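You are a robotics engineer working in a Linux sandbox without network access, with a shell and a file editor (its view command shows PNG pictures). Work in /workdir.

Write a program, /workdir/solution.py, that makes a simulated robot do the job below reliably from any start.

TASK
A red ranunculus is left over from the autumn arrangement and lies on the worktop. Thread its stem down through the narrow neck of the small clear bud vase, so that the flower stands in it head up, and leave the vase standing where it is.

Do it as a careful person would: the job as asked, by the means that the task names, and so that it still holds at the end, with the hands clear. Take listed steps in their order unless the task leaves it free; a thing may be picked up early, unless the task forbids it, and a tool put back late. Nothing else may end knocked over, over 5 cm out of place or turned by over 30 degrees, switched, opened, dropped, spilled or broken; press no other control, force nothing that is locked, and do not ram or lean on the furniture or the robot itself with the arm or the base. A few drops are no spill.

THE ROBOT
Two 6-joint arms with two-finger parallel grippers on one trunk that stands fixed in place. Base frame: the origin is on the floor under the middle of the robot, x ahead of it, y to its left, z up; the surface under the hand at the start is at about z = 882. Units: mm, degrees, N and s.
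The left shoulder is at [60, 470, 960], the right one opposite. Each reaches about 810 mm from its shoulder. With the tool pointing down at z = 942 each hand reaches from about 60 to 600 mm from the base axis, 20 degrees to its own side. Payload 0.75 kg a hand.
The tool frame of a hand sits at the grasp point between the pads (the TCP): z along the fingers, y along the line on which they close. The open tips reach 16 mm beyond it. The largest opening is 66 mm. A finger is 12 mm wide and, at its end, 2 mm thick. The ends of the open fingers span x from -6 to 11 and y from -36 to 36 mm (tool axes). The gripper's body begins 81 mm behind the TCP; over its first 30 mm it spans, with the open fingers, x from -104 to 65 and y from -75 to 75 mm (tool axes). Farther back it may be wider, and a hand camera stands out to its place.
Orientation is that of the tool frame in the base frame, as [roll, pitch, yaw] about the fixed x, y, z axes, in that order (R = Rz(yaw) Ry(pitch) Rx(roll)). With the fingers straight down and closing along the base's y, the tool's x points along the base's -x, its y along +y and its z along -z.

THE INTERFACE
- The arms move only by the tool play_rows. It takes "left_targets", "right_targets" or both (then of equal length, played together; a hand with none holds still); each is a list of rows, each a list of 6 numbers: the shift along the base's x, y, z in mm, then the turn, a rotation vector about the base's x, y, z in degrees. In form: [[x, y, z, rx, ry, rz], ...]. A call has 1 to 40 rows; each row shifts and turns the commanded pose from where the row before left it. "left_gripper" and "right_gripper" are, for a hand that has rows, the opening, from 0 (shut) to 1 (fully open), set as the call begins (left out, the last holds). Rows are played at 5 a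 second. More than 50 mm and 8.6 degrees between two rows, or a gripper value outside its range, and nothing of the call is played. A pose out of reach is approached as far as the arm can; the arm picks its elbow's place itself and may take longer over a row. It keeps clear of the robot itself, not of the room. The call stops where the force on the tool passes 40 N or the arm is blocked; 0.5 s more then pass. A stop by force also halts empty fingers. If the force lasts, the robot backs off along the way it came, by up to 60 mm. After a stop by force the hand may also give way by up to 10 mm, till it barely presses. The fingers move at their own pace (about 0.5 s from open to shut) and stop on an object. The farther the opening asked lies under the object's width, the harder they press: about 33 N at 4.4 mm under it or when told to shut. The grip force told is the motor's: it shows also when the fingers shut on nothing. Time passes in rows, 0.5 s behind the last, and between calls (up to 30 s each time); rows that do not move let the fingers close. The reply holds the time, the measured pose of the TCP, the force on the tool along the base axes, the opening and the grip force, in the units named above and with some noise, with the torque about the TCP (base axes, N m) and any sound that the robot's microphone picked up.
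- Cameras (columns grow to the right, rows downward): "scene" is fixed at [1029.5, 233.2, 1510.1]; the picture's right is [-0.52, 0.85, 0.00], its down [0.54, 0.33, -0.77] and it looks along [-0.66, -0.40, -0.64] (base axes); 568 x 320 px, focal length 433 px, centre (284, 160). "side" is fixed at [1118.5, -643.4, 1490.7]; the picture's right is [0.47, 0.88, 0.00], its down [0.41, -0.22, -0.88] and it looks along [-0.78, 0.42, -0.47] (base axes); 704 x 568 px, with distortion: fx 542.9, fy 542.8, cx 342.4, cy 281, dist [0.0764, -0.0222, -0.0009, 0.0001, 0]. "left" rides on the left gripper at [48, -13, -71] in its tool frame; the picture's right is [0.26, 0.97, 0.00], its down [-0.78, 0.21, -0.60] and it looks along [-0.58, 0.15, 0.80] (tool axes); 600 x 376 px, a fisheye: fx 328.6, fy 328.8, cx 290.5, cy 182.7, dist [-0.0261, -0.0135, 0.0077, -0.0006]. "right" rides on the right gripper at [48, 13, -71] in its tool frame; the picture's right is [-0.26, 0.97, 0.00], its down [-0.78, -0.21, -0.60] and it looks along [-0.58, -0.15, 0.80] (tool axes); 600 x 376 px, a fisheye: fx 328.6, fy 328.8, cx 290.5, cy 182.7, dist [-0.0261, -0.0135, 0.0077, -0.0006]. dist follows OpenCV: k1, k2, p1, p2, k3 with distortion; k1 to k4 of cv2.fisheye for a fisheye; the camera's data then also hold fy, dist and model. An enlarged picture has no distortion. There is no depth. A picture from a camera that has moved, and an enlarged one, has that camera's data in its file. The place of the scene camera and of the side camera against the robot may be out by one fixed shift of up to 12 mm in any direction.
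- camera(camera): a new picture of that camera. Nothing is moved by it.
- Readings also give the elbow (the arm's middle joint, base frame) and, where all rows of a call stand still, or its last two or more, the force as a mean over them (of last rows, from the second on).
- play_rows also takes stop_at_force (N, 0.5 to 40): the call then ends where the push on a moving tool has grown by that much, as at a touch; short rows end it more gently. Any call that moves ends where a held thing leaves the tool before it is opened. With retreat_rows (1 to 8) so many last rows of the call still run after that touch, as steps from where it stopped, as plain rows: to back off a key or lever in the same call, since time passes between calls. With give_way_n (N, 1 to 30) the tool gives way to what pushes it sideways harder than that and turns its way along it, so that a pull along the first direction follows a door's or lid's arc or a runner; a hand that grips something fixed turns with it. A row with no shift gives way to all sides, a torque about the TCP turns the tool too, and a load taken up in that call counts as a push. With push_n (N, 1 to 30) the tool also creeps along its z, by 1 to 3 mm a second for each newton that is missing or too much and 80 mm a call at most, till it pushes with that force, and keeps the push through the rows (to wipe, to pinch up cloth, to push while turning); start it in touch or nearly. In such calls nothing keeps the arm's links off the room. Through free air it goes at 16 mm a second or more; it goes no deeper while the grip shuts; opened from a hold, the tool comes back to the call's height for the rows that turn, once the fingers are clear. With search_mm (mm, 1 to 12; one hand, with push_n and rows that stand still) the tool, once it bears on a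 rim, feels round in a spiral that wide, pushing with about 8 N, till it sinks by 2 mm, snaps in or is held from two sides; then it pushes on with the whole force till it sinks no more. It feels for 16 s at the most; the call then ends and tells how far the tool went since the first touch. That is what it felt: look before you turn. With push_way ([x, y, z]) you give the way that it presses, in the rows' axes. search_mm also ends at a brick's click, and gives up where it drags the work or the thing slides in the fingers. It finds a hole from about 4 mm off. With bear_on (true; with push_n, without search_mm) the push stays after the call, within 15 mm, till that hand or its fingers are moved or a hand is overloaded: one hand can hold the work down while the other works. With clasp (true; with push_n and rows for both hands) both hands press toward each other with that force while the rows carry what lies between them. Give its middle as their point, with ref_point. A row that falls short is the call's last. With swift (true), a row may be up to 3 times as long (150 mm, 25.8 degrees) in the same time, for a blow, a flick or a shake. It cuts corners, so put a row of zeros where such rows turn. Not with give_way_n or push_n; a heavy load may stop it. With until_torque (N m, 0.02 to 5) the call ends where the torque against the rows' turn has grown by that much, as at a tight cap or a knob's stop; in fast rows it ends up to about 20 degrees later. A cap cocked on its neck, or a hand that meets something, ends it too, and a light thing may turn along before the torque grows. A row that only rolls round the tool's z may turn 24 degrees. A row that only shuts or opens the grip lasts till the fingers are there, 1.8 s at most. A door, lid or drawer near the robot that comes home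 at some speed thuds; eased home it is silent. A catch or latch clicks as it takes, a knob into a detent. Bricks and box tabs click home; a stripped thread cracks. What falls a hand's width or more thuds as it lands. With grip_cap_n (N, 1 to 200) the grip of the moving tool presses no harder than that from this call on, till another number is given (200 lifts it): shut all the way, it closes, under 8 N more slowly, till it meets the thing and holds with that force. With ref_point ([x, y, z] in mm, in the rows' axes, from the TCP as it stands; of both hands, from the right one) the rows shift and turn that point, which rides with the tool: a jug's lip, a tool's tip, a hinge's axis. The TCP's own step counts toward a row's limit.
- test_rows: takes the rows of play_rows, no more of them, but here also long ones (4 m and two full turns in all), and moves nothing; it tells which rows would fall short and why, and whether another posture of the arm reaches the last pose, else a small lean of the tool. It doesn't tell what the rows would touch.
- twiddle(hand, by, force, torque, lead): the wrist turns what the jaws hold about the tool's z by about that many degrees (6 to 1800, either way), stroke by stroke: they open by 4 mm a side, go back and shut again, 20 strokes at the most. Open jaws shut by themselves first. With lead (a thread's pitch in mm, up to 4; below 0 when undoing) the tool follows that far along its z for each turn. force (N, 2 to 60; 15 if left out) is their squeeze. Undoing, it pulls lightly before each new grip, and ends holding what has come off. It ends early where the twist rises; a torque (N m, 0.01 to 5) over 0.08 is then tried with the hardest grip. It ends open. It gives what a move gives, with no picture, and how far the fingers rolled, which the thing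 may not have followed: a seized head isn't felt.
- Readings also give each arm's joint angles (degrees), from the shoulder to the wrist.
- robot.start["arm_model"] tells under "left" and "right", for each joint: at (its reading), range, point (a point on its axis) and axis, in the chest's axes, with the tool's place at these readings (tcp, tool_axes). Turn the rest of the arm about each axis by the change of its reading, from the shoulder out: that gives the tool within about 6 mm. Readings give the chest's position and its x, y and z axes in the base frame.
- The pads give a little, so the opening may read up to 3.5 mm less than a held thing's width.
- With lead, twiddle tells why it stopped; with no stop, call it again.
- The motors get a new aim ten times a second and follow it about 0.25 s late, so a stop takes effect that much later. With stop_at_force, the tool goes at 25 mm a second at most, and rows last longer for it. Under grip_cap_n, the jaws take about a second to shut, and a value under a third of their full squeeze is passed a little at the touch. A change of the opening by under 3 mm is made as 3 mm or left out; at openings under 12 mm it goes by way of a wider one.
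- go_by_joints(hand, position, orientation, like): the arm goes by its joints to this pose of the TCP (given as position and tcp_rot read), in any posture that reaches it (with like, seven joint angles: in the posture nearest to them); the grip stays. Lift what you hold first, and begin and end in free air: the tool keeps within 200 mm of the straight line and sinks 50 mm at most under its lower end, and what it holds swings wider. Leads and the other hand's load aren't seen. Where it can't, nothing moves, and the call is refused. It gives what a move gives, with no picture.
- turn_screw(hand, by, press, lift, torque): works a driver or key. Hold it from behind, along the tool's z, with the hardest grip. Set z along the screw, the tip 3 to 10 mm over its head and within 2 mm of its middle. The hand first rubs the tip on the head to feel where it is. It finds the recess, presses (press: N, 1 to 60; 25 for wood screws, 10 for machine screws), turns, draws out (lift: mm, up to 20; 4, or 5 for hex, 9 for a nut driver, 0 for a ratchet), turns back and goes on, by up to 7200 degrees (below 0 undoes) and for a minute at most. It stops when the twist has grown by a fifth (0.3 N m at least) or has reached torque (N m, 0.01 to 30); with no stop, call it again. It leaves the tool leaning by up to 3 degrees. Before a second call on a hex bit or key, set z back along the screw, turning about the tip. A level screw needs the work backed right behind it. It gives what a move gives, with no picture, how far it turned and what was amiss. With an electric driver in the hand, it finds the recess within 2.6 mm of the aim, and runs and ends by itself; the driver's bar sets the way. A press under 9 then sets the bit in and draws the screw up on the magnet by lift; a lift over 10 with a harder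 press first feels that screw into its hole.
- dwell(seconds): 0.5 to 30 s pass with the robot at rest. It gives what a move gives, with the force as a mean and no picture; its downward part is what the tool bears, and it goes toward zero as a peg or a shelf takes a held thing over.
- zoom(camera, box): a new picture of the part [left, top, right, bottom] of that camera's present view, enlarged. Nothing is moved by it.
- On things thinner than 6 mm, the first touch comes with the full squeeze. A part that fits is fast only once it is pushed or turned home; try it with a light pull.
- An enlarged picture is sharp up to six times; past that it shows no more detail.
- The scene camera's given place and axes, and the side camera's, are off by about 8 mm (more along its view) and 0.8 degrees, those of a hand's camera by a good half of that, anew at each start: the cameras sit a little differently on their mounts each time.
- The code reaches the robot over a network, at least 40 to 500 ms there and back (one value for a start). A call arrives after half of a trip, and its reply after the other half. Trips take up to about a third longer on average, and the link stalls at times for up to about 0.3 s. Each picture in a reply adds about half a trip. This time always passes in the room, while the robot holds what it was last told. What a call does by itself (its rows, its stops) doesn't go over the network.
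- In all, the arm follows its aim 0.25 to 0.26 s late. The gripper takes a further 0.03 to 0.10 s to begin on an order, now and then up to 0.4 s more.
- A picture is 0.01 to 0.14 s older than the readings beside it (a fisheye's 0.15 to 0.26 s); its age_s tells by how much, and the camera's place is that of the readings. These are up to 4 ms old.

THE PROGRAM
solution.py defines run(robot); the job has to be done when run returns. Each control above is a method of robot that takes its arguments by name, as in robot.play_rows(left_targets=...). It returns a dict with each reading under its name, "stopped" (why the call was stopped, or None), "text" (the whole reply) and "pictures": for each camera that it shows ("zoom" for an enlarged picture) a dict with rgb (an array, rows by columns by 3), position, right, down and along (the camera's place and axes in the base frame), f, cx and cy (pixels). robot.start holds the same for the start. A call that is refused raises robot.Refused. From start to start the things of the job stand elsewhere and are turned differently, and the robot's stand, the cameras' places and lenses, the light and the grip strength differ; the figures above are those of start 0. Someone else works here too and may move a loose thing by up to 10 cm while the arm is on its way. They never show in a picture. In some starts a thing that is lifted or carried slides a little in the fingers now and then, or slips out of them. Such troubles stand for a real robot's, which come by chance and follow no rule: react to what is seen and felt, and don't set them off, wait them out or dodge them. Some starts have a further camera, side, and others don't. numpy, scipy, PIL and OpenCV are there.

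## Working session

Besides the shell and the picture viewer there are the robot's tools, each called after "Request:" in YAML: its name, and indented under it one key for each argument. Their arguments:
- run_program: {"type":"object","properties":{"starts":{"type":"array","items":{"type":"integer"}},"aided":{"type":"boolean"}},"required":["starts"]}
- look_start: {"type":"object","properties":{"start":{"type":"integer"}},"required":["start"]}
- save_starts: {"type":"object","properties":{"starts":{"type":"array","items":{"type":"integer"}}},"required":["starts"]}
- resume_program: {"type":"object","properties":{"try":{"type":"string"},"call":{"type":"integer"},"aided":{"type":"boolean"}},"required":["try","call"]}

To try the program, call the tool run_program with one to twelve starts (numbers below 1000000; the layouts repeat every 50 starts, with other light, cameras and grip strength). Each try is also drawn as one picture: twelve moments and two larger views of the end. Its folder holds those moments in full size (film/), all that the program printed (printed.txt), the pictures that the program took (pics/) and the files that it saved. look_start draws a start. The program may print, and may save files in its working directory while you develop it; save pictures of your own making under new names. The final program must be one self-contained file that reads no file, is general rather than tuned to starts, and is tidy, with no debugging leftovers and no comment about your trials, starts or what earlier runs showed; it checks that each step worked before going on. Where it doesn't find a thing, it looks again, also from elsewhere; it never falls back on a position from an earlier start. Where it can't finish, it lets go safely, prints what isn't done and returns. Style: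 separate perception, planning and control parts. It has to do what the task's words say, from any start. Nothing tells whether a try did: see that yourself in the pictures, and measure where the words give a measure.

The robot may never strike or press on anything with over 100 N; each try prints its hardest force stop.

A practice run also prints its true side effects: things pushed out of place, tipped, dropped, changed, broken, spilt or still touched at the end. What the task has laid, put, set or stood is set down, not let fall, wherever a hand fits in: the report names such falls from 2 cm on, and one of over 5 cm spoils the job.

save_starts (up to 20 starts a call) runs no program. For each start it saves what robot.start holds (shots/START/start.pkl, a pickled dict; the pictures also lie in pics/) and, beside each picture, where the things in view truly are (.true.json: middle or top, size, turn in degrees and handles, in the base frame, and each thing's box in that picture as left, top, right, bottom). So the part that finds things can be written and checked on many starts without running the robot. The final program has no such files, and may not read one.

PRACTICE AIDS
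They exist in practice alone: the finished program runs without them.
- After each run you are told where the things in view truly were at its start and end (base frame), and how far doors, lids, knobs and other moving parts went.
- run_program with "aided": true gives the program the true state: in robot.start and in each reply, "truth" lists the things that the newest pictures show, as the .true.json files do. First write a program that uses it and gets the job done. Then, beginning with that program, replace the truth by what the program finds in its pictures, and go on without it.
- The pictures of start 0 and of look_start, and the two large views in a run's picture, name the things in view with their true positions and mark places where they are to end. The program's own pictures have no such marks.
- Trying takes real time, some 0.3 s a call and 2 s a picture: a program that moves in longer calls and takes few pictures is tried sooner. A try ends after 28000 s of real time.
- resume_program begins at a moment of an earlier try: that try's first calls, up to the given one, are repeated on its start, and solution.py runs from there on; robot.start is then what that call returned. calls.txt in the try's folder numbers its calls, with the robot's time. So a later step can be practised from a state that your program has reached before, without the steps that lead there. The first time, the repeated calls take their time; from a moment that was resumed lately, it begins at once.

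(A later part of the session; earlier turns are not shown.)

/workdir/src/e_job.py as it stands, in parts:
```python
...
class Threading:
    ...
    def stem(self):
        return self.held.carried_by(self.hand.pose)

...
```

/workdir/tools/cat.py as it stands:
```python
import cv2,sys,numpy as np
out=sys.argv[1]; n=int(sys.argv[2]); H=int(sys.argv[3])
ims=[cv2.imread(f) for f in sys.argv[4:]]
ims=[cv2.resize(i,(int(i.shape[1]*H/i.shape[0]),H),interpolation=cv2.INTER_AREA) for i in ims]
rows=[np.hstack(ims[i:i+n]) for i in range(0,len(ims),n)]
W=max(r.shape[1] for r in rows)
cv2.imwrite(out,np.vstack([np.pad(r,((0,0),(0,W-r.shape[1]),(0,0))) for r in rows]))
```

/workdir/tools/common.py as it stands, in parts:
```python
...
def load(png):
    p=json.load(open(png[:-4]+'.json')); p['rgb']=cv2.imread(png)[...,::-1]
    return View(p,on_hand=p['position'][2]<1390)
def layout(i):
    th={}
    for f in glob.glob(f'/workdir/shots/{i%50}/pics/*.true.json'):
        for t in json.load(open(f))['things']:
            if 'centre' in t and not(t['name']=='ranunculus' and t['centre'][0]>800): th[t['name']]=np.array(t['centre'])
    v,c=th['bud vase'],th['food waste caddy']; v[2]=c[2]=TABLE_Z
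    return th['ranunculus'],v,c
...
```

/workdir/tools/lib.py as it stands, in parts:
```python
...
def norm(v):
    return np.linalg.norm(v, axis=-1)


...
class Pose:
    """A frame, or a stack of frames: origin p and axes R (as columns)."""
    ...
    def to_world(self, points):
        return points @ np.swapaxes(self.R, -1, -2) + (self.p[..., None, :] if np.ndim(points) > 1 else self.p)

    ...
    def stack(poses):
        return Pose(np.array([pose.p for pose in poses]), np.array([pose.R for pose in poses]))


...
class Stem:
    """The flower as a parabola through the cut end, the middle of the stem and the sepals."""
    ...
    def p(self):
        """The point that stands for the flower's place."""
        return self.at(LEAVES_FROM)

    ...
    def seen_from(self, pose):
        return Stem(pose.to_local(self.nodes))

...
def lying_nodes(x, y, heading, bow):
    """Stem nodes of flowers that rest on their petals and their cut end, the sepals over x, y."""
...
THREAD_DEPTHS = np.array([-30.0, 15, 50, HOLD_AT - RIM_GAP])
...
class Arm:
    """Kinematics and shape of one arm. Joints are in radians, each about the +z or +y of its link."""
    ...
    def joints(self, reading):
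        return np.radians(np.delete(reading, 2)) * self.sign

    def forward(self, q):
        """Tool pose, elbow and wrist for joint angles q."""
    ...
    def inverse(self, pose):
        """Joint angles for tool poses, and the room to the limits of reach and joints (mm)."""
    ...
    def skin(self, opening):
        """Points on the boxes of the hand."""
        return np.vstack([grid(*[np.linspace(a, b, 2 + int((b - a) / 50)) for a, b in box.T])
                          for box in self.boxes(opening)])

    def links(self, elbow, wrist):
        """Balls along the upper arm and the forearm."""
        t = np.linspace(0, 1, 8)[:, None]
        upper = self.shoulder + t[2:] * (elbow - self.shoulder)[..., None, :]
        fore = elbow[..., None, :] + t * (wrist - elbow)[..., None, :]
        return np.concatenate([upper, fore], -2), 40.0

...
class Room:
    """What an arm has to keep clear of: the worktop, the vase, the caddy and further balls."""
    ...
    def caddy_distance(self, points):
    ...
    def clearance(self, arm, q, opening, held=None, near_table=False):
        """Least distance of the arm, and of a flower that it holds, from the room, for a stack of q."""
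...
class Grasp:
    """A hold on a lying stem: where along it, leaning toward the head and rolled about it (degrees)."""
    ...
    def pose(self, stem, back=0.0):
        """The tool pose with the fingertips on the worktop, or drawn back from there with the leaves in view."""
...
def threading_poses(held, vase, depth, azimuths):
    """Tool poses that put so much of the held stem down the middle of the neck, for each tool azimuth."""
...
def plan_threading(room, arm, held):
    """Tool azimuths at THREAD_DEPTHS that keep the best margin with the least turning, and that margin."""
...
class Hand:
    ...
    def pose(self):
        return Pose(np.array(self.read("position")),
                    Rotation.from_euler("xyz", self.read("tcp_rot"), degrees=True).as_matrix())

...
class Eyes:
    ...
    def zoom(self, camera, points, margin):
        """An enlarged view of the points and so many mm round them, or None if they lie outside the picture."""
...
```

View /workdir/runs/011_start0/film.png

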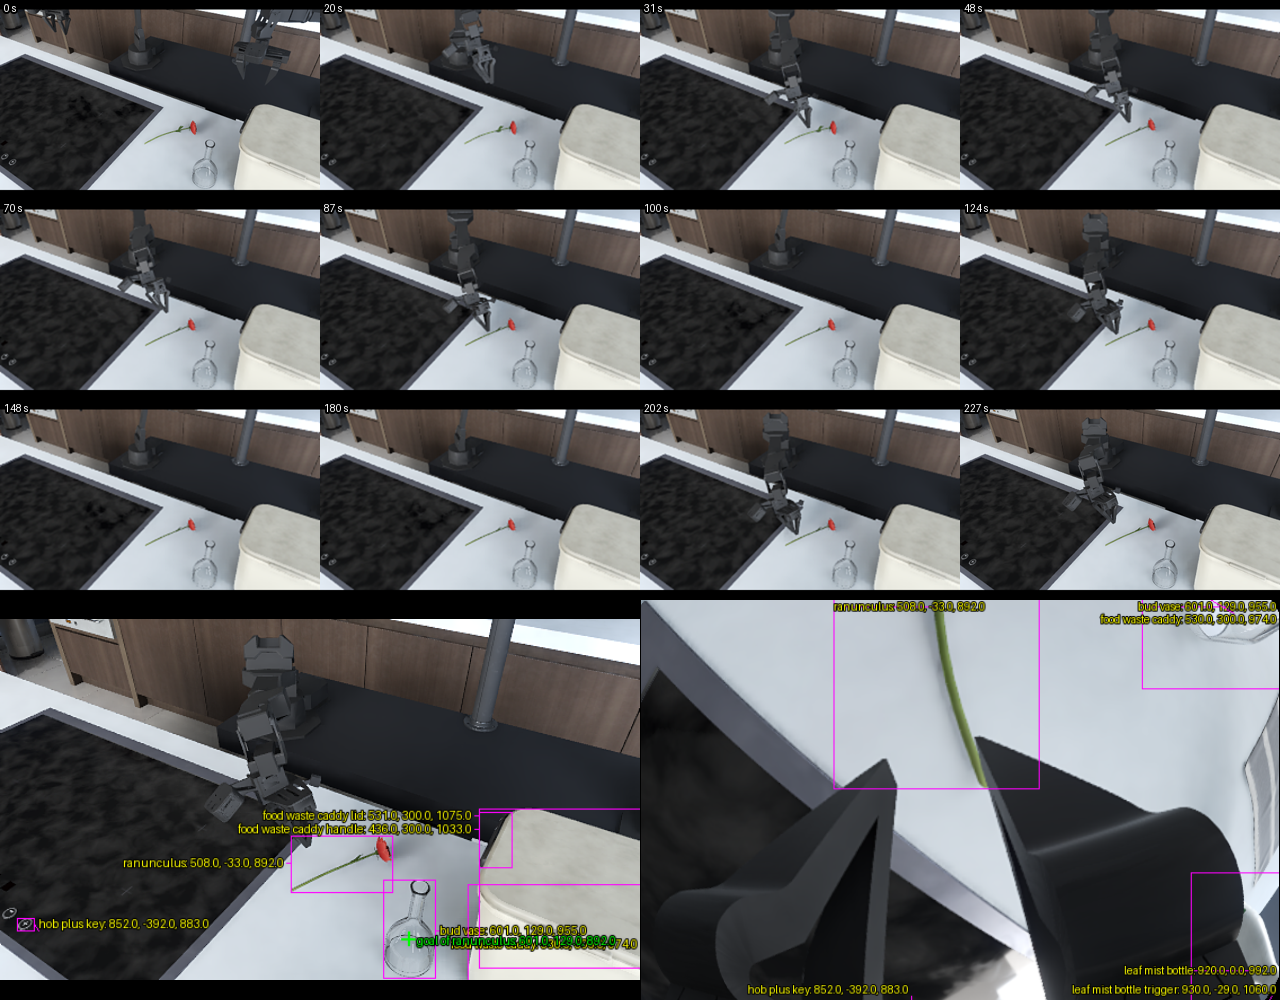

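```bash
cd /workdir && awk '$2>100 && $2<165' runs/011_start0/calls.txt | tr '\n' ';'; cut -c1-1200 runs/011_start0/printed.txt; ls runs/011_start0/pics/*right.png | tr '\n' ' '
```

```text
50 100.2 s play_rows;51 100.5 s zoom;52 103.4 s play_rows;53 109.1 s play_rows;54 109.5 s zoom;55 111.1 s camera;56 114.4 s play_rows;57 114.8 s camera;58 116.3 s play_rows;59 116.8 s camera;60 119.7 s play_rows;61 122.2 s play_rows;62 123.9 s play_rows;63 126.7 s play_rows;64 128.2 s play_rows;65 129.7 s play_rows;66 131.1 s play_rows;67 131.4 s camera;68 133.7 s play_rows;69 135.2 s play_rows;70 137.4 s play_rows;71 138.7 s go_by_joints;72 145.2 s play_rows;73 145.7 s zoom;74 148.4 s play_rows;75 154.1 s play_rows;76 154.5 s zoom;77 156.1 s camera;78 159.4 s play_rows;79 159.7 s camera;80 161.4 s play_rows;81 161.8 s camera;82 164.5 s play_rows;['plan right 104.0 0 -28 [-25.  100.   -0.5   0. ]', 'TROUBLE the fingers have not got the bare stem', 'plan right 104.0 0 -28 [  0.  100.   -0.5   0. ]', 'TROUBLE the fingers have not got the bare stem', 'plan right 69.0 0 -15 [-25.  100.   -0.5  -0. ]', 's are from after the stop); the commanded pose is now the measured one', 'plan right 69.0 0 -15 [-25.  100.   -0.5   0. ]', 's are from after the stop); the commanded pose is now the measured one', 'plan right 69.0 0 -15 [-25.  100.   -0.5   0. ]', 'TROUBLE the fingers have not got the bare stem', 'TROUBLE the right arm did not get there: out of reach', 'TROUBLE the right arm did not get there: out of reach', 'TROUBLE the right arm did not get there: out of reach', 'Not done.']
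runs/011_start0/pics/000_right.png runs/011_start0/pics/014_right.png runs/011_start0/pics/017_right.png runs/011_start0/pics/028_right.png runs/011_start0/pics/043_right.png runs/011_start0/pics/046_right.png runs/011_start0/pics/057_right.png runs/011_start0/pics/072_right.png runs/011_start0/pics/074_right.png runs/011_start0/pics/077_right.png runs/011_start0/pics/087_right.png runs/011_start0/pics/099_right.png runs/011_start0/pics/102_right.png runs/011_start0/pics/104_right.png runs/011_start0/pics/118_right.png runs/011_start0/pics/121_right.png runs/011_start0/pics/123_right.png runs/011_start0/pics/131_right.png runs/011_start0/pics/136_right.png 
```

```bash
cd /workdir && awk '$2>160 && $2<175' runs/011_start0/calls.txt | tr '\n' ';'; python tools/cat.py view/a.png 3 280 runs/011_start0/pics/{074,077,087,102,104,131}_right.png; cat > solution.py <<'EOF'
import numpy as np
def run(robot):
    s = robot.start
    print(s["text"][:1700])
    robot.camera(camera="right")
    robot.zoom(camera="scene", box=[150,60,420,260])
    robot.zoom(camera="side", box=[200,150,500,400])
EOF
```

```text
80 161.4 s play_rows;81 161.8 s camera;82 164.5 s play_rows;83 166.9 s play_rows;84 169.0 s play_rows;85 170.4 s play_rows;86 172.8 s play_rows;87 174.0 s go_by_joints;
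```

View /workdir/view/a.png

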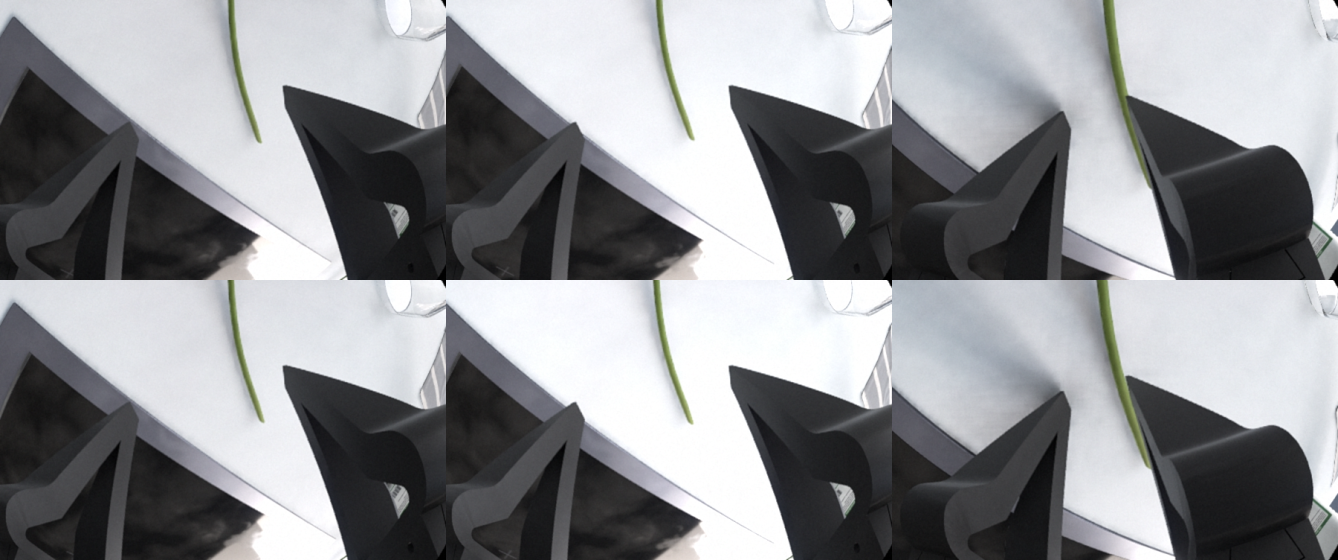

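Request:
resume_program:
  try: "011_start0"
  call: 84

```text
start 0: the program ran to its end; ended at 171 s after 3 calls; force stops 2, the hardest at 40 N; side effects: none; picture: runs/013_start0/film.png
truly, at the start (base frame, mm): ranunculus middle [510.0, -31.0, 893.0], turned 115.0 degrees; bud vase top [601.0, 129.0, 892.0], turned -36.0 degrees; food waste caddy handle middle [436.0, 300.0, 1033.0], turned to -94.0 degrees (shut -94.0, open 94.0); food waste caddy lid middle [531.0, 300.0, 1075.0], turned to -0.0 degrees (shut 0.0, open 108.0); food waste caddy middle [530.0, 300.0, 974.0], turned 90.0 degrees; bud vase middle [601.0, 129.0, 955.0], turned -36.0 degrees
truly, at the end (base frame, mm): ranunculus middle [508.0, -33.0, 892.0], turned 65.0 degrees; bud vase top [601.0, 129.0, 892.0], turned -36.0 degrees; bud vase middle [601.0, 129.0, 955.0], turned -36.0 degrees; food waste caddy handle middle [436.0, 300.0, 1033.0], turned to -94.0 degrees (shut -94.0, open 94.0); food waste caddy lid middle [531.0, 300.0, 1075.0], turned to -0.0 degrees (shut 0.0, open 108.0); food waste caddy middle [530.0, 300.0, 974.0], turned 90.0 degrees; leaf mist bottle middle [920.0, 0.0, 992.0], turned 110.0 degrees; leaf mist bottle trigger middle [930.0, -29.0, 1060.0], turned to -0.0 degrees (shut 0.0, open 20.0); hob plus key middle [852.0, -392.0, 883.0], slid to -0.0 (shut 0.0, open 2.0)
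truly, parts that move: food waste caddy handle turns from -94 (shut) to 94 (open) degrees: -94 at the start, -94 to -94 on the way, -94 at the end; food waste caddy lid turns from 0 (shut) to 108 (open) degrees: -0 at the start, -0 to -0 on the way, -0 at the end; leaf mist bottle trigger turns from 0 (shut) to 20 (open) degrees: -0 at the start, -0 to -0 on the way, -0 at the end; hob plus key slides from 0 (shut) to 2 (open) mm: -0 at the start, -0 to -0 on the way, -0 at the end
t: 169.0
left_position: [281.0, 509.6, 1186.4]
left_tcp_rot: [-179.9, 0.3, 179.8]
left_contact_force: [-0.2, 0.1, 0.1]
left_ft_torque: [0.01, 0.0, 0.03]
left_width: 66.0
left_gripper_force: 0.0
left_joint angles: [-10.3, -20.5, 0.0, 86.0, 0.1, 114.2, -10.5]
left_elbow: [10.9, 461.2, 1262.0]
right_position: [541.4, -84.7, 911.1]
right_tcp_rot: [164.0, -5.5, 154.1]
right_contact_force: [18.1, 11.0, 4.9]
right_ft_torque: [-0.15, 0.35, 0.13]
right_width: 26.2
right_gripper_force: 0.1
right_joint angles: [34.6, 53.5, 0.0, 34.2, 12.7, 81.0, 60.5]
right_elbow: [288.1, -313.0, 1090.9]
right joints allow a turn about the tool's z of: [110.0, -230.0]
chest position: [-0.0, -0.1, 960.0]
chest axes: [[1.0, 0.0, 0.0], [0.0, 1.0, 0.0], [0.0, 0.0, 1.0]]
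stops so far: 2, the hardest at 40 N
stopped in row 5 (right hand): the force on the tool passed its limit at 40 N (the readings are from after the stop); the commanded pose is now the measured one
```

```bash
cd /workdir && cat > tools/t8.py <<'EOF'
from common import *
st=pickle.load(open(f'shots/0/start.pkl','rb'))
A=Arm('right',st); print(A.upper,A.fore,A.hand,np.degrees(A.crank),np.degrees(A.limits).T)
q=A.joints([34.6, 53.5, 0.0, 34.2, 12.7, 81.0, 60.5]); p,e,w=A.forward(q); print(p.p,A.inverse(p)[1], norm(w-A.shoulder), A.upper+A.fore)
for b in (15,20,25,30,35,40,45,50,60):
    d=np.sqrt(A.upper**2+A.fore**2+2*A.upper*A.fore*np.cos(np.radians(b))); print(b, round(A.upper+A.fore-d,1), round(A.upper*A.fore*np.sin(np.radians(b))/d))
EOF
python tools/t8.py; cat runs/011_start25/calls.txt | tail -5; ls runs/011_start25/pics/*.png | tail -14
```

```text
305.84415966305454 300.0160995680065 199.75104505358664 11.222362050039104 [[-175. -104.    2. -175.   10. -175.]
 [ 175.   70.  178.  175.  126.  175.]]
[541.83 -85.01 911.58] 10.707193065692934 593.7221305205991 605.860259231061
15 5.2 40
20 9.2 53
25 14.4 66
30 20.6 78
35 28.0 91
40 36.5 104
45 46.1 116
50 56.8 128
60 81.2 151
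86 126.8 s play_rows
87 128.1 s play_rows
88 129.0 s play_rows
89 130.3 s play_rows
90 131.2 s play_rows
runs/011_start25/pics/056_zoom.png
runs/011_start25/pics/058_zoom.png
runs/011_start25/pics/061_zoom.png
runs/011_start25/pics/062_zoom.png
runs/011_start25/pics/068_zoom.png
runs/011_start25/pics/069_zoom.png
runs/011_start25/pics/075_zoom.png
runs/011_start25/pics/076_zoom.png
runs/011_start25/pics/081_zoom.png
runs/011_start25/pics/084_zoom.png
runs/011_start25/pics/088_zoom.png
runs/011_start25/pics/090_zoom.png
runs/011_start25/pics/091_zoom.png
runs/011_start25/pics/093_zoom.png
```

```bash
cd /workdir && python tools/cat.py view/a.png 5 400 runs/011_start25/pics/{068,069,075,081,084,088,090,091,093}_zoom.png
```

```text
(no output)
```

View /workdir/view/a.png

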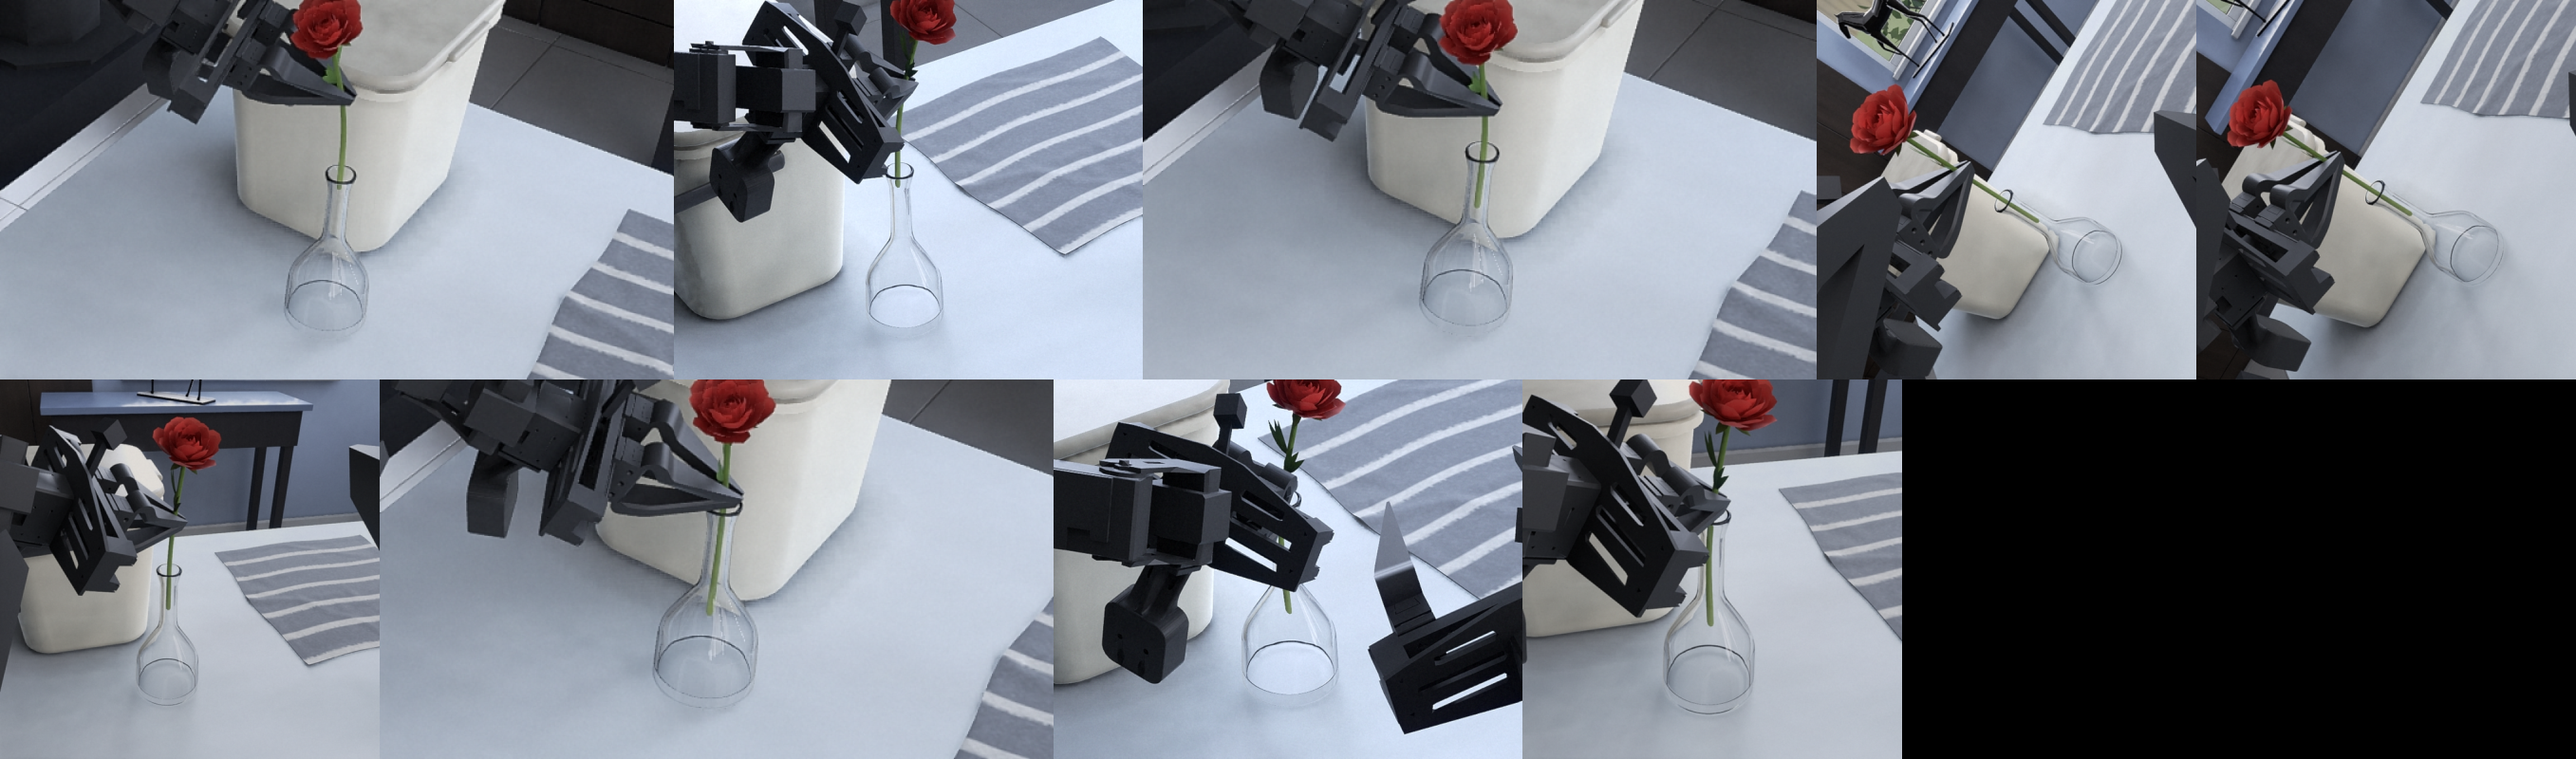

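```bash
cd /workdir && cat > tools/t8.py <<'EOF'
from common import *
st=pickle.load(open(f'shots/0/start.pkl','rb'))
arms={n:Arm(n,st) for n in('left','right')}
for i in (0,16,23,3,33,25,36,29):
    f,v,c=layout(i); stem=Stem(lying_nodes(f[0]-60,f[1]+49,np.radians(140.6),14.))
    room=Room(v,Pose(c,np.eye(3)))
    print(i,f[:2],v[:2],c[:2])
    A=arms['left' if i!=29 else 'right']
    for lean in (0,10,18,25,30,35):
        out=f'  lean {lean:2d} pick'
        for roll in (-28,-15,0,15,28):
            g=Grasp(A,104,lean,roll); P=Pose.stack([g.pose(stem,b) for b in (0,25,55)]); q,r=A.inverse(P)
            out+=f' {r.min():4.0f}/{room.clearance(A,q,36.,near_table=True).min():3.0f}'
        held=stem.seen_from(Grasp(A,104,lean,0).pose(stem)); az,mg=plan_threading(room,A,held)
        out+=' | thr'
        for d,a in zip(THREAD_DEPTHS,az):
            P=threading_poses(held,v,d,[a]); q,r=A.inverse(P)
            out+=f' {np.degrees(a):4.0f}:{r[0]:4.0f}/{replace(room,vase=None).clearance(A,q,5.)[0]:3.0f}'
        print(out)
EOF
python tools/t8.py
```

```text
0 [510. -31.] [601. 129.] [530. 300.]
  lean  0 pick -174/ 34 -165/ 53 -155/ 29 -148/ -3 -142/-29 | thr   15:  34/ 43   20:  35/ 44   25:  31/ 34   30:  27/ 29
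  lean 10 pick -108/ 41 -100/ 60  -91/ 32  -84/ -2  -78/-27 | thr   10:  38/ 37   15:  43/ 39   20:  42/ 28   25:  43/ 20
  lean 18 pick  -62/ 42  -56/ 61  -49/ 34  -41/ -0  -35/-25 | thr    5:  39/ 36   10:  49/ 31   15:  51/ 29   25:  31/ 21
  lean 25 pick  -23/ 42  -18/ 61  -12/ 35   -4/  6    3/-14 | thr    0:  38/ 43   10:  32/ 35   15:  35/ 37   25:  18/ 26
  lean 30 pick    4/ 40    9/ 58   15/ 44   23/ 15   30/ -7 | thr   -5:  37/ 47    5:  37/ 23   10:  42/ 28   20:  29/ 17
  lean 35 pick   31/ 36   35/ 53   40/ 47   49/ 21   57/ -1 | thr   -5:  20/ 56    5:  21/ 27   10:  28/ 29   20:  17/ 15
16 [510. -31.] [573. 116.] [530. 300.]
  lean  0 pick -174/ 34 -165/ 53 -155/ 29 -148/ -3 -142/-29 | thr   15:  45/ 55   15:  70/ 48   20:  66/ 38   25:  61/ 33
  lean 10 pick -108/ 41 -100/ 60  -91/ 32  -84/ -2  -78/-27 | thr   10:  48/ 50   15:  54/ 52   20:  53/ 40   25:  53/ 33
  lean 18 pick  -62/ 42  -56/ 61  -49/ 34  -41/ -0  -35/-25 | thr   10:  30/ 56   15:  38/ 54   20:  39/ 44   25:  42/ 34
  lean 25 pick  -23/ 42  -18/ 61  -12/ 35   -4/  6    3/-14 | thr    5:  31/ 55   10:  43/ 48   15:  47/ 44   20:  52/ 29
  lean 30 pick    4/ 40    9/ 58   15/ 44   23/ 15   30/ -7 | thr    0:  34/ 57    5:  49/ 36   10:  55/ 41   20:  41/ 30
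  lean 35 pick   31/ 36   35/ 53   40/ 47   49/ 21   57/ -1 | thr   -5:  33/ 62    5:  34/ 38   10:  41/ 41   20:  30/ 28
23 [510. -31.] [549. 108.] [530. 300.]
  lean  0 pick -174/ 34 -165/ 53 -155/ 29 -148/ -3 -142/-29 | thr   15:  55/ 62   15:  81/ 56   20:  77/ 46   20:  79/ 32
  lean 10 pick -108/ 41 -100/ 60  -91/ 32  -84/ -2  -78/-27 | thr   10:  59/ 58   15:  64/ 60   20:  64/ 47   20:  85/ 32
  lean 18 pick  -62/ 42  -56/ 61  -49/ 34  -41/ -0  -35/-25 | thr   10:  40/ 63   15:  49/ 62   20:  50/ 51   20:  77/ 33
  lean 25 pick  -23/ 42  -18/ 61  -12/ 35   -4/  6    3/-14 | thr    5:  42/ 62   10:  55/ 56   15:  59/ 49   15:  86/ 29
  lean 30 pick    4/ 40    9/ 58   15/ 42   23/ 15   30/ -7 | thr    0:  46/ 62    5:  61/ 47   10:  67/ 49   15:  74/ 29
  lean 35 pick   31/ 36   35/ 53   40/ 40   49/ 19   57/ -1 | thr    0:  30/ 71    5:  46/ 49   10:  53/ 49   15:  62/ 28
3 [510. -81.] [626.  68.] [530. 250.]
  lean  0 pick -237/ 28 -225/ 47 -211/ 18 -199/-17 -189/-42 | thr   -5:  32/ 14    0:  36/ 20    5:  34/ 12   15:   9/ 12
  lean 10 pick -172/ 35 -160/ 53 -148/ 21 -137/-14 -128/-40 | thr  -10:  30/ 14    0:  20/ 20    5:  20/ 17   10:  22/  5
  lean 18 pick -125/ 35 -117/ 54 -106/ 24  -95/-12  -85/-39 | thr  -15:  25/ 25   -5:  22/ 10    0:  25/ 19   10:   8/  9
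  lean 25 pick  -87/ 35  -79/ 54  -69/ 26  -57/ -9  -47/-36 | thr  -15:   3/ 34  -10:  19/  3    0:   7/ 17    5:  12/  4
  lean 30 pick  -60/ 34  -52/ 53  -43/ 28  -31/ -7  -21/-34 | thr  -15: -14/ 40  -15:  16/  5   -5:   9/  5    5:  -1/  4
  lean 35 pick  -33/ 33  -26/ 51  -18/ 30   -5/ -3    5/-21 | thr  -40:   1/ 42  -60:  13/ -3  -75: -13/-37  -75:  -8/-51
33 [510. -81.] [593.  67.] [530. 250.]
  lean  0 pick -237/ 28 -225/ 47 -211/ 18 -199/-17 -189/-42 | thr    0:  41/ 29    5:  43/ 30   10:  40/ 21   15:  38/ 14
  lean 10 pick -172/ 35 -160/ 53 -148/ 21 -137/-14 -128/-40 | thr    0:  21/ 30    5:  27/ 30   10:  27/ 24   15:  27/ 15
  lean 18 pick -125/ 35 -117/ 54 -106/ 24  -95/-12  -85/-39 | thr  -10:  39/ 27    0:  32/ 23    5:  34/ 27   15:  15/ 16
  lean 25 pick  -87/ 35  -79/ 54  -69/ 26  -57/ -9  -47/-36 | thr  -15:  32/ 34   -5:  32/ 14    0:  37/ 18   10:  22/ 13
  lean 30 pick  -60/ 34  -52/ 53  -43/ 28  -31/ -7  -21/-34 | thr  -15:  15/ 43   -5:  17/ 13    0:  22/ 17   10:  10/ 12
  lean 35 pick  -33/ 33  -26/ 51  -18/ 30   -5/ -3    5/-21 | thr  -15:  -9/ 52  -10:  16/ 17   -5:  23/  8    5:  14/  4
25 [510.  19.] [609. 179.] [530. 350.]
  lean  0 pick -111/ 40 -107/ 59 -101/ 43 -100/  8  -98/-22 | thr   20:  55/ 52   25:  56/ 54   30:  52/ 42   30:  67/ 29
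  lean 10 pick  -46/ 48  -41/ 68  -36/ 45  -34/  9  -32/-22 | thr   20:  36/ 57   20:  64/ 49   25:  64/ 36   30:  64/ 29
  lean 18 pick    0/ 49    3/ 68    6/ 50    9/ 20   12/ -6 | thr   15:  39/ 54   20:  48/ 52   25:  50/ 40   30:  53/ 30
  lean 25 pick   39/ 44   41/ 63   43/ 63   47/ 34   50/  7 | thr   10:  40/ 54   15:  53/ 47   20:  57/ 41   30:  40/ 33
  lean 30 pick   66/ 40   68/ 58   70/ 63   74/ 35   75/  6 | thr    5:  42/ 56   15:  39/ 47   20:  44/ 46   30:  30/ 34
  lean 35 pick   80/ 36   84/ 53   86/ 63   87/ 36   85/  3 | thr    0:  35/ 61   10:  43/ 37   15:  49/ 41   25:  39/ 24
36 [460.  19.] [511. 194.] [480. 350.]
  lean  0 pick  -74/ 45  -65/ 59  -53/ 29  -46/ -7  -40/-34 | thr   40:  61/ 71   40:  87/ 50   40:  91/ 37   45:  78/ 31
  lean 10 pick   -9/ 52   -0/ 66   11/ 41   19/ 21   25/ -3 | thr   35:  66/ 73   35:  96/ 51   35: 111/ 38   40: 100/ 32
  lean 18 pick   39/ 49   46/ 68   54/ 59   62/ 38   69/  8 | thr   30:  73/ 70   30: 105/ 52   35: 108/ 40   40: 105/ 33
  lean 25 pick   77/ 44   84/ 63   88/ 66   91/ 38   90/  8 | thr   30:  56/ 79   30:  91/ 53   30: 119/ 42   35: 118/ 29
  lean 30 pick   87/ 40   94/ 58   98/ 65  101/ 41   99/  8 | thr   25:  65/ 76   25: 101/ 54   30: 109/ 42   35: 118/ 28
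  lean 35 pick   96/ 36  101/ 53   86/ 63   82/ 39   87/  5 | thr   20:  72/ 76   25:  89/ 54   30:  98/ 43   35: 109/ 26
29 [460. -81.] [573.  63.] [480. 250.]
  lean  0 pick   73/ 50  111/ 71   37/ 88  -57/ 69 -130/ 42 | thr   25:  28/ 75   25:  46/ 67   25:  51/ 50   25:  58/ 36
  lean 10 pick   75/ 52  111/ 72   37/ 90  -55/ 71 -127/ 44 | thr   40:  22/105   30:  32/ 80   25:  41/ 51   25:  47/ 36
  lean 18 pick   86/ 49  108/ 68   36/ 85  -53/ 67 -122/ 41 | thr   40:   1/105   40:  26/ 80   35:  30/ 71   30:  39/ 46
  lean 25 pick  101/ 44  104/ 63   34/ 79  -50/ 62 -117/ 37 | thr   40: -22/108   40:   5/ 81   40:  19/ 72   40:  30/ 64
  lean 30 pick  113/ 40  100/ 58   33/ 74  -48/ 58 -112/ 34 | thr   40: -40/111   40: -13/ 83   45:   1/ 72   45:  14/ 63
  lean 35 pick  111/ 36   96/ 53   31/ 68  -45/ 53 -106/ 30 | thr   40: -59/115   40: -31/ 91   40: -18/ 78   45:  -6/ 62
```

```bash
cd /workdir && cat > tools/t8.py <<'EOF'
from common import *
st=pickle.load(open(f'shots/0/start.pkl','rb'))
arms={n:Arm(n,st) for n in('left','right')}
for i in (0,3,33,36):
    f,v,c=layout(i); stem=Stem(lying_nodes(f[0]-60,f[1]+49,np.radians(140.6),14.))
    room=Room(v,Pose(c,np.eye(3)))
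    print(i,f[:2],v[:2],c[:2])
    A=arms['left']
    for lean in (0,18):
        held=stem.seen_from(Grasp(A,104,lean,0).pose(stem)); az,mg=plan_threading(room,A,held)
        for d,a in zip(THREAD_DEPTHS,az):
            P=threading_poses(held,v,d,a); q,r=A.inverse(P)
            pose,e,w=A.forward(q); sk=pose.to_world(A.skin(5.)); L,rad=A.links(e,w)
            ds=room.caddy_distance(sk); dl=room.caddy_distance(L)-rad
            print(lean,d,np.degrees(q).round(),f'reach {r:.0f} skin {ds.min():.0f}',A.skin(5.)[ds.argmin()],(sk[ds.argmin()]-c).round(),f'link {dl.min():.0f}',dl.argmin(),(L[dl.argmin()]-c).round(),'floor',(sk[:,2].min()-880).round())
EOF
python tools/t8.py; ls runs/011_start25/film
```

```text
0 [510. -31.] [601. 129.] [530. 300.]
0 -30.0 [-50.  41.  46.  88.  65. 117.] reach 34 skin 43 [-106.  -26.  -92.] [ -33. -152.  194.] link 89 11 [-175. -178.  277.] floor 174.0
0 15.0 [-50.  46.  46.  91.  70. 110.] reach 35 skin 44 [-106.  -26.  -92.] [ -34. -160.  147.] link 65 10 [-196. -158.  241.] floor 128.0
0 50.0 [-50.  50.  44.  91.  75. 103.] reach 31 skin 34 [-27. -75. -76.] [ -29. -143.  199.] link 49 10 [-190. -168.  212.] floor 93.0
0 89.0 [-50.  55.  43.  91.  81.  92.] reach 27 skin 29 [-27. -75. -76.] [ -35. -145.  150.] link 40 10 [-184. -177.  181.] floor 55.0
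18 -30.0 [-48.  34.  48.  64.  58. 136.] reach 39 skin 36 [-106.  -26.  -92.] [ -51. -134.  226.] link 117 11 [-181. -146.  327.] floor 206.0
18 15.0 [-48.  36.  52.  69.  60. 125.] reach 49 skin 31 [-106.  -26.  -92.] [ -54. -145.  180.] link 91 11 [-177. -159.  292.] floor 160.0
18 50.0 [-49.  40.  53.  72.  64. 115.] reach 51 skin 29 [-27. -75. -76.] [ -21. -125.  224.] link 75 11 [-171. -168.  265.] floor 126.0
18 89.0 [-49.  48.  45.  72.  74. 103.] reach 31 skin 21 [-27. -75. -76.] [ -33. -136.  175.] link 53 10 [-187. -158.  231.] floor 89.0
3 [510. -81.] [626.  68.] [530. 250.]
0 -30.0 [-48.  42.  45.  86.  43. 118.] reach 32 skin 14 [-106.  -26. -158.] [ -61. -123.  194.] link 59 12 [-136. -153.  279.] floor 174.0
0 15.0 [-49.  45.  47.  92.  49. 109.] reach 36 skin 20 [-106.  -26. -158.] [ -65. -136.  148.] link 39 12 [-135. -167.  238.] floor 128.0
0 50.0 [-50.  49.  46.  94.  55. 101.] reach 34 skin 12 [-27. -75. -76.] [  12. -121.  199.] link 18 11 [-160. -146.  210.] floor 93.0
0 89.0 [-51.  60.  33.  91.  66.  96.] reach 9 skin 13 [-27. -75. -76.] [   0. -129.  150.] link 12 10 [-180. -137.  171.] floor 55.0
18 -30.0 [-45.  37.  42.  47.  41. 155.] reach 25 skin 25 [-106.    0.  -92.] [ -15. -128.  216.] link 96 12 [-129. -121.  331.] floor 206.0
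18 15.0 [-47.  43.  40.  60.  48. 139.] reach 22 skin 10 [-106.  -26. -158.] [ -81. -119.  199.] link 64 12 [-130. -151.  290.] floor 160.0
18 50.0 [-48.  45.  42.  65.  51. 127.] reach 25 skin 19 [-106.  -26. -158.] [ -87. -135.  161.] link 45 12 [-128. -162.  260.] floor 126.0
18 89.0 [-49.  54.  32.  68.  62. 114.] reach 8 skin 9 [-27. -75. -76.] [   4. -121.  175.] link 27 11 [-150. -153.  221.] floor 89.0
33 [510. -81.] [593.  67.] [530. 250.]
0 -30.0 [-52.  40.  49.  88.  52. 116.] reach 41 skin 29 [-106.  -26. -125.] [ -65. -138.  194.] link 82 12 [-166. -170.  280.] floor 174.0
0 15.0 [-53.  44.  50.  92.  58. 108.] reach 43 skin 30 [-106.  -26.  -92.] [ -36. -146.  147.] link 59 11 [-189. -150.  242.] floor 128.0
0 50.0 [-53.  48.  49.  93.  63. 101.] reach 40 skin 21 [-27. -75. -76.] [ -26. -130.  199.] link 42 11 [-185. -161.  212.] floor 93.0
0 89.0 [-54.  52.  48.  94.  69.  89.] reach 38 skin 14 [-27. -75. -76.] [ -33. -130.  150.] link 34 11 [-182. -170.  179.] floor 55.0
18 -30.0 [-49.  34.  48.  57.  46. 144.] reach 39 skin 27 [-106.  -26.  -92.] [ -46. -116.  226.] link 111 12 [-162. -137.  333.] floor 206.0
18 15.0 [-51.  40.  45.  66.  55. 131.] reach 32 skin 23 [-106.  -26.  -92.] [ -56. -136.  180.] link 85 12 [-160. -167.  291.] floor 160.0
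18 50.0 [-52.  43.  46.  69.  59. 121.] reach 34 skin 27 [-27. -75. -76.] [ -20. -122.  224.] link 69 11 [-183. -144.  260.] floor 126.0
18 89.0 [-53.  52.  37.  70.  69. 109.] reach 15 skin 16 [-27. -75. -76.] [ -34. -130.  175.] link 47 11 [-175. -168.  224.] floor 89.0
36 [460.  19.] [511. 194.] [480. 350.]
0 -30.0 [-54.  36.  56.  90.  94. 112.] reach 61 skin 71 [-106.  -26.  -92.] [ -71. -182.  194.] link 110 9 [-212. -164.  286.] floor 174.0
0 15.0 [-54.  36.  64.  89.  94. 102.] reach 87 skin 50 [-12.  -10.5  16. ] [  43. -150.  229.] link 93 10 [-188. -197.  258.] floor 128.0
0 50.0 [-54.  36.  70.  89.  94.  92.] reach 91 skin 37 [-12.  -10.5  16. ] [  40. -146.  193.] link 80 10 [-190. -195.  238.] floor 93.0
0 89.0 [-54.  41.  69.  87.  98.  79.] reach 78 skin 31 [-12.  -10.5  16. ] [  33. -140.  154.] link 67 9 [-206. -172.  223.] floor 55.0
18 -30.0 [-53.  27.  60.  73.  85. 120.] reach 73 skin 70 [-106.  -26.  -92.] [ -95. -174.  226.] link 141 10 [-206. -169.  331.] floor 206.0
18 15.0 [-53.  26.  69.  74.  82. 110.] reach 105 skin 52 [-12.  -10.5  16. ] [  39. -155.  226.] link 122 11 [-181. -201.  303.] floor 160.0
18 50.0 [-53.  30.  70.  73.  85. 100.] reach 108 skin 40 [-12.  -10.5  16. ] [  37. -149.  190.] link 105 10 [-198. -176.  283.] floor 126.0
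18 89.0 [-53.  33.  71.  72.  88.  86.] reach 105 skin 33 [ 12.  -10.5  16. ] [  40. -142.  173.] link 86 10 [-191. -183.  257.] floor 89.0
00_0s.png
01_13s.png
02_24s.png
03_29s.png
04_41s.png
05_53s.png
06_72s.png
07_87s.png
08_101s.png
09_109s.png
10_121s.png
11_131s.png
```

View /workdir/runs/011_start25/film.png

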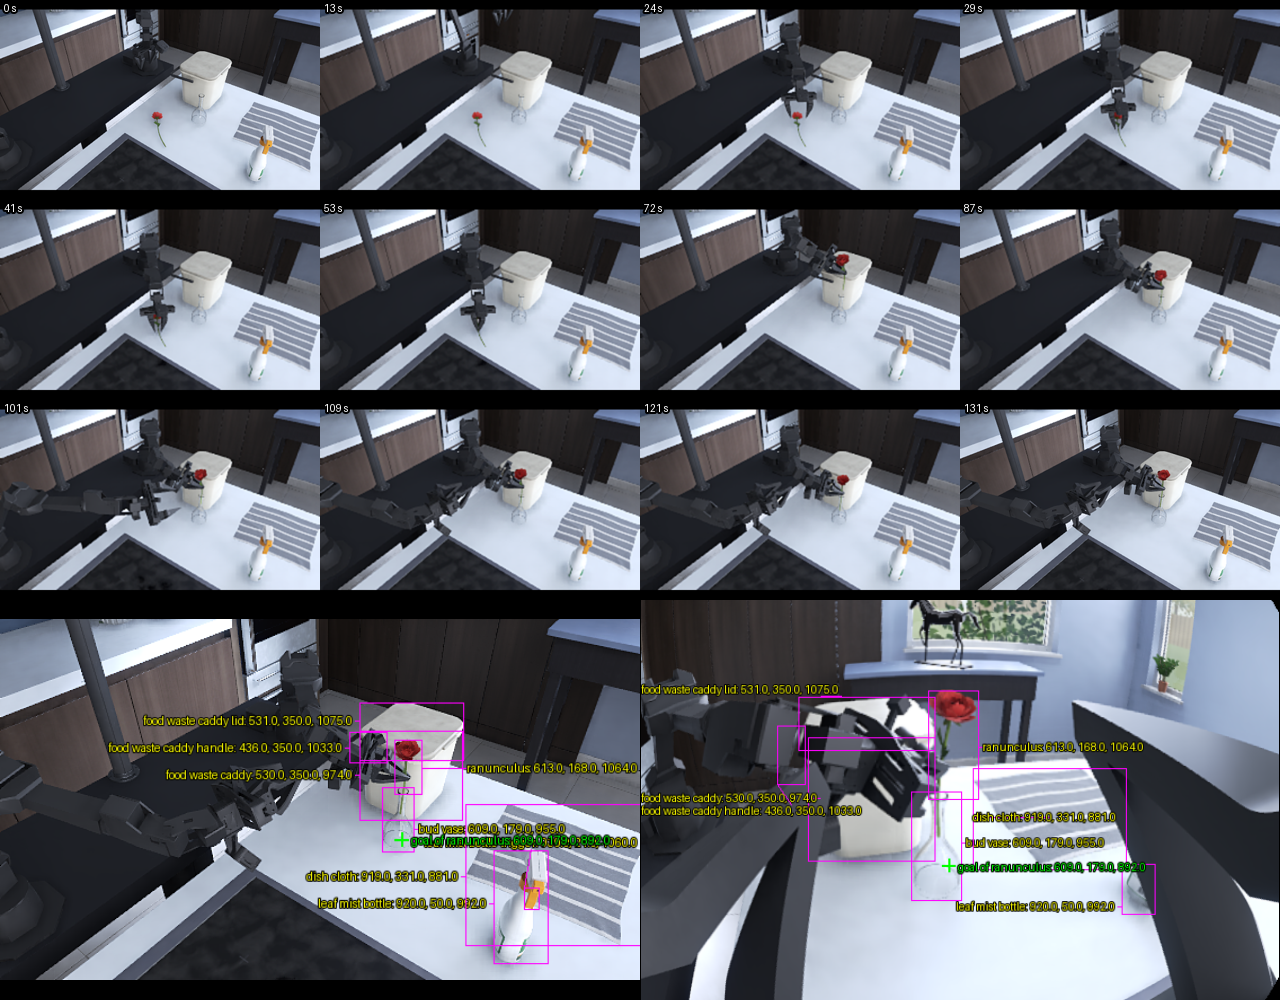

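```bash
cd /workdir && tail -32 runs/011_start2/calls.txt | tr '\n' ';'
```

```text
29 53.1 s play_rows;30 54.7 s play_rows;31 55.0 s zoom;32 56.0 s zoom;33 56.9 s zoom;34 57.4 s zoom;35 60.6 s play_rows;36 61.8 s play_rows;37 62.1 s zoom;38 62.6 s zoom;39 65.3 s play_rows;40 66.5 s play_rows;41 67.9 s play_rows;42 68.2 s zoom;43 68.7 s zoom;44 72.2 s play_rows;45 72.5 s zoom;46 73.0 s zoom;47 76.3 s play_rows;48 76.6 s zoom;49 77.1 s zoom;50 78.8 s play_rows;51 81.7 s play_rows;52 83.1 s play_rows;53 84.3 s play_rows;54 85.5 s play_rows;55 86.9 s play_rows;56 88.3 s play_rows;57 91.1 s play_rows;58 99.5 s play_rows;59 99.8 s zoom;60 100.2 s zoom;
```

```bash
cd /workdir && cat > solution.py <<'EOF'
import numpy as np
def run(robot):
    z=[[0]*6]*2
    robot.camera(camera="left")
    for o in (6.5,12,18,24,32,50):
        r=robot.play_rows(left_targets=z,left_gripper=o/66)
        print(o,[ (t.get('name'),t.get('centre')) for t in r.get('truth',[]) if 'ranun' in t.get('name','')], r.get('sound'), r['left_width'])
        robot.zoom(camera="side",box=[200,100,500,400])
    r=robot.play_rows(left_targets=[[-8,-3,2,0,0,0]]*8)
EOF
```

```text
(no output)
```

Request:
resume_program:
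  try: "011_start2"
  call: 46
  aided: true

```text
start 2: the program ran to its end; ended at 91 s after 14 calls; force stops 0; side effects: bud vase was pushed out of place; picture: runs/014_start2/film.png
truly, at the start (base frame, mm): ranunculus middle [460.0, 19.0, 893.0], turned 115.0 degrees; bud vase top [359.0, 161.0, 892.0], turned -154.0 degrees; food waste caddy handle middle [386.0, 350.0, 1033.0], turned to -94.0 degrees (shut -94.0, open 94.0); food waste caddy lid middle [481.0, 350.0, 1075.0], turned to -0.0 degrees (shut 0.0, open 108.0); bud vase middle [359.0, 161.0, 955.0], turned -154.0 degrees; food waste caddy middle [480.0, 350.0, 974.0], turned 90.0 degrees; woody acacia branch middle [764.0, -675.0, 890.0], turned -5.0 degrees
truly, at the end (base frame, mm): ranunculus middle [345.0, 217.0, 998.0], turned 152.0 degrees; bud vase top [341.0, 211.0, 892.0], turned -176.0 degrees; bud vase middle [341.0, 211.0, 955.0], turned -176.0 degrees; food waste caddy handle middle [386.0, 350.0, 1033.0], turned to -94.0 degrees (shut -94.0, open 94.0); food waste caddy lid middle [481.0, 350.0, 1075.0], turned to -0.0 degrees (shut 0.0, open 108.0); food waste caddy middle [480.0, 350.0, 974.0], turned 90.0 degrees
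truly, parts that move: food waste caddy handle turns from -94 (shut) to 94 (open) degrees: -94 at the start, -94 to -94 on the way, -94 at the end; food waste caddy lid turns from 0 (shut) to 108 (open) degrees: -0 at the start, -0 to -0 on the way, -0 at the end; leaf mist bottle trigger turns from 0 (shut) to 20 (open) degrees: -0 at the start, -0 to -0 on the way, -0 at the end
6.5 [('ranunculus', [348.0, 157.0, 1049.0])] None 6.4
12 [('ranunculus', [348.0, 156.0, 1046.0])] None 12.4
18 [('ranunculus', [347.0, 156.0, 1045.0])] None 17.7
24 [('ranunculus', [350.0, 158.0, 1044.0])] None 23.7
32 [('ranunculus', [350.0, 161.0, 1044.0])] None 31.5
50 [('ranunculus', [348.0, 167.0, 1045.0])] None 49.7
```

```bash
cd /workdir && ls runs/014_start2/pics/*.png runs/014_start2/film; python tools/cat.py view/a.png 4 400 runs/014_start2/pics/*left.png runs/014_start2/pics/*zoom.png
```

```text
runs/014_start2/pics/058_zoom.png
runs/014_start2/pics/059_left.png
runs/014_start2/pics/061_zoom.png
runs/014_start2/pics/064_zoom.png
runs/014_start2/pics/066_zoom.png
runs/014_start2/pics/069_zoom.png
runs/014_start2/pics/071_zoom.png
runs/014_start2/pics/074_zoom.png

runs/014_start2/film:
00_0s.png
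01_8s.png
02_19s.png
03_24s.png
04_29s.png
05_42s.png
06_53s.png
07_67s.png
08_72s.png
09_78s.png
10_88s.png
11_91s.png
```

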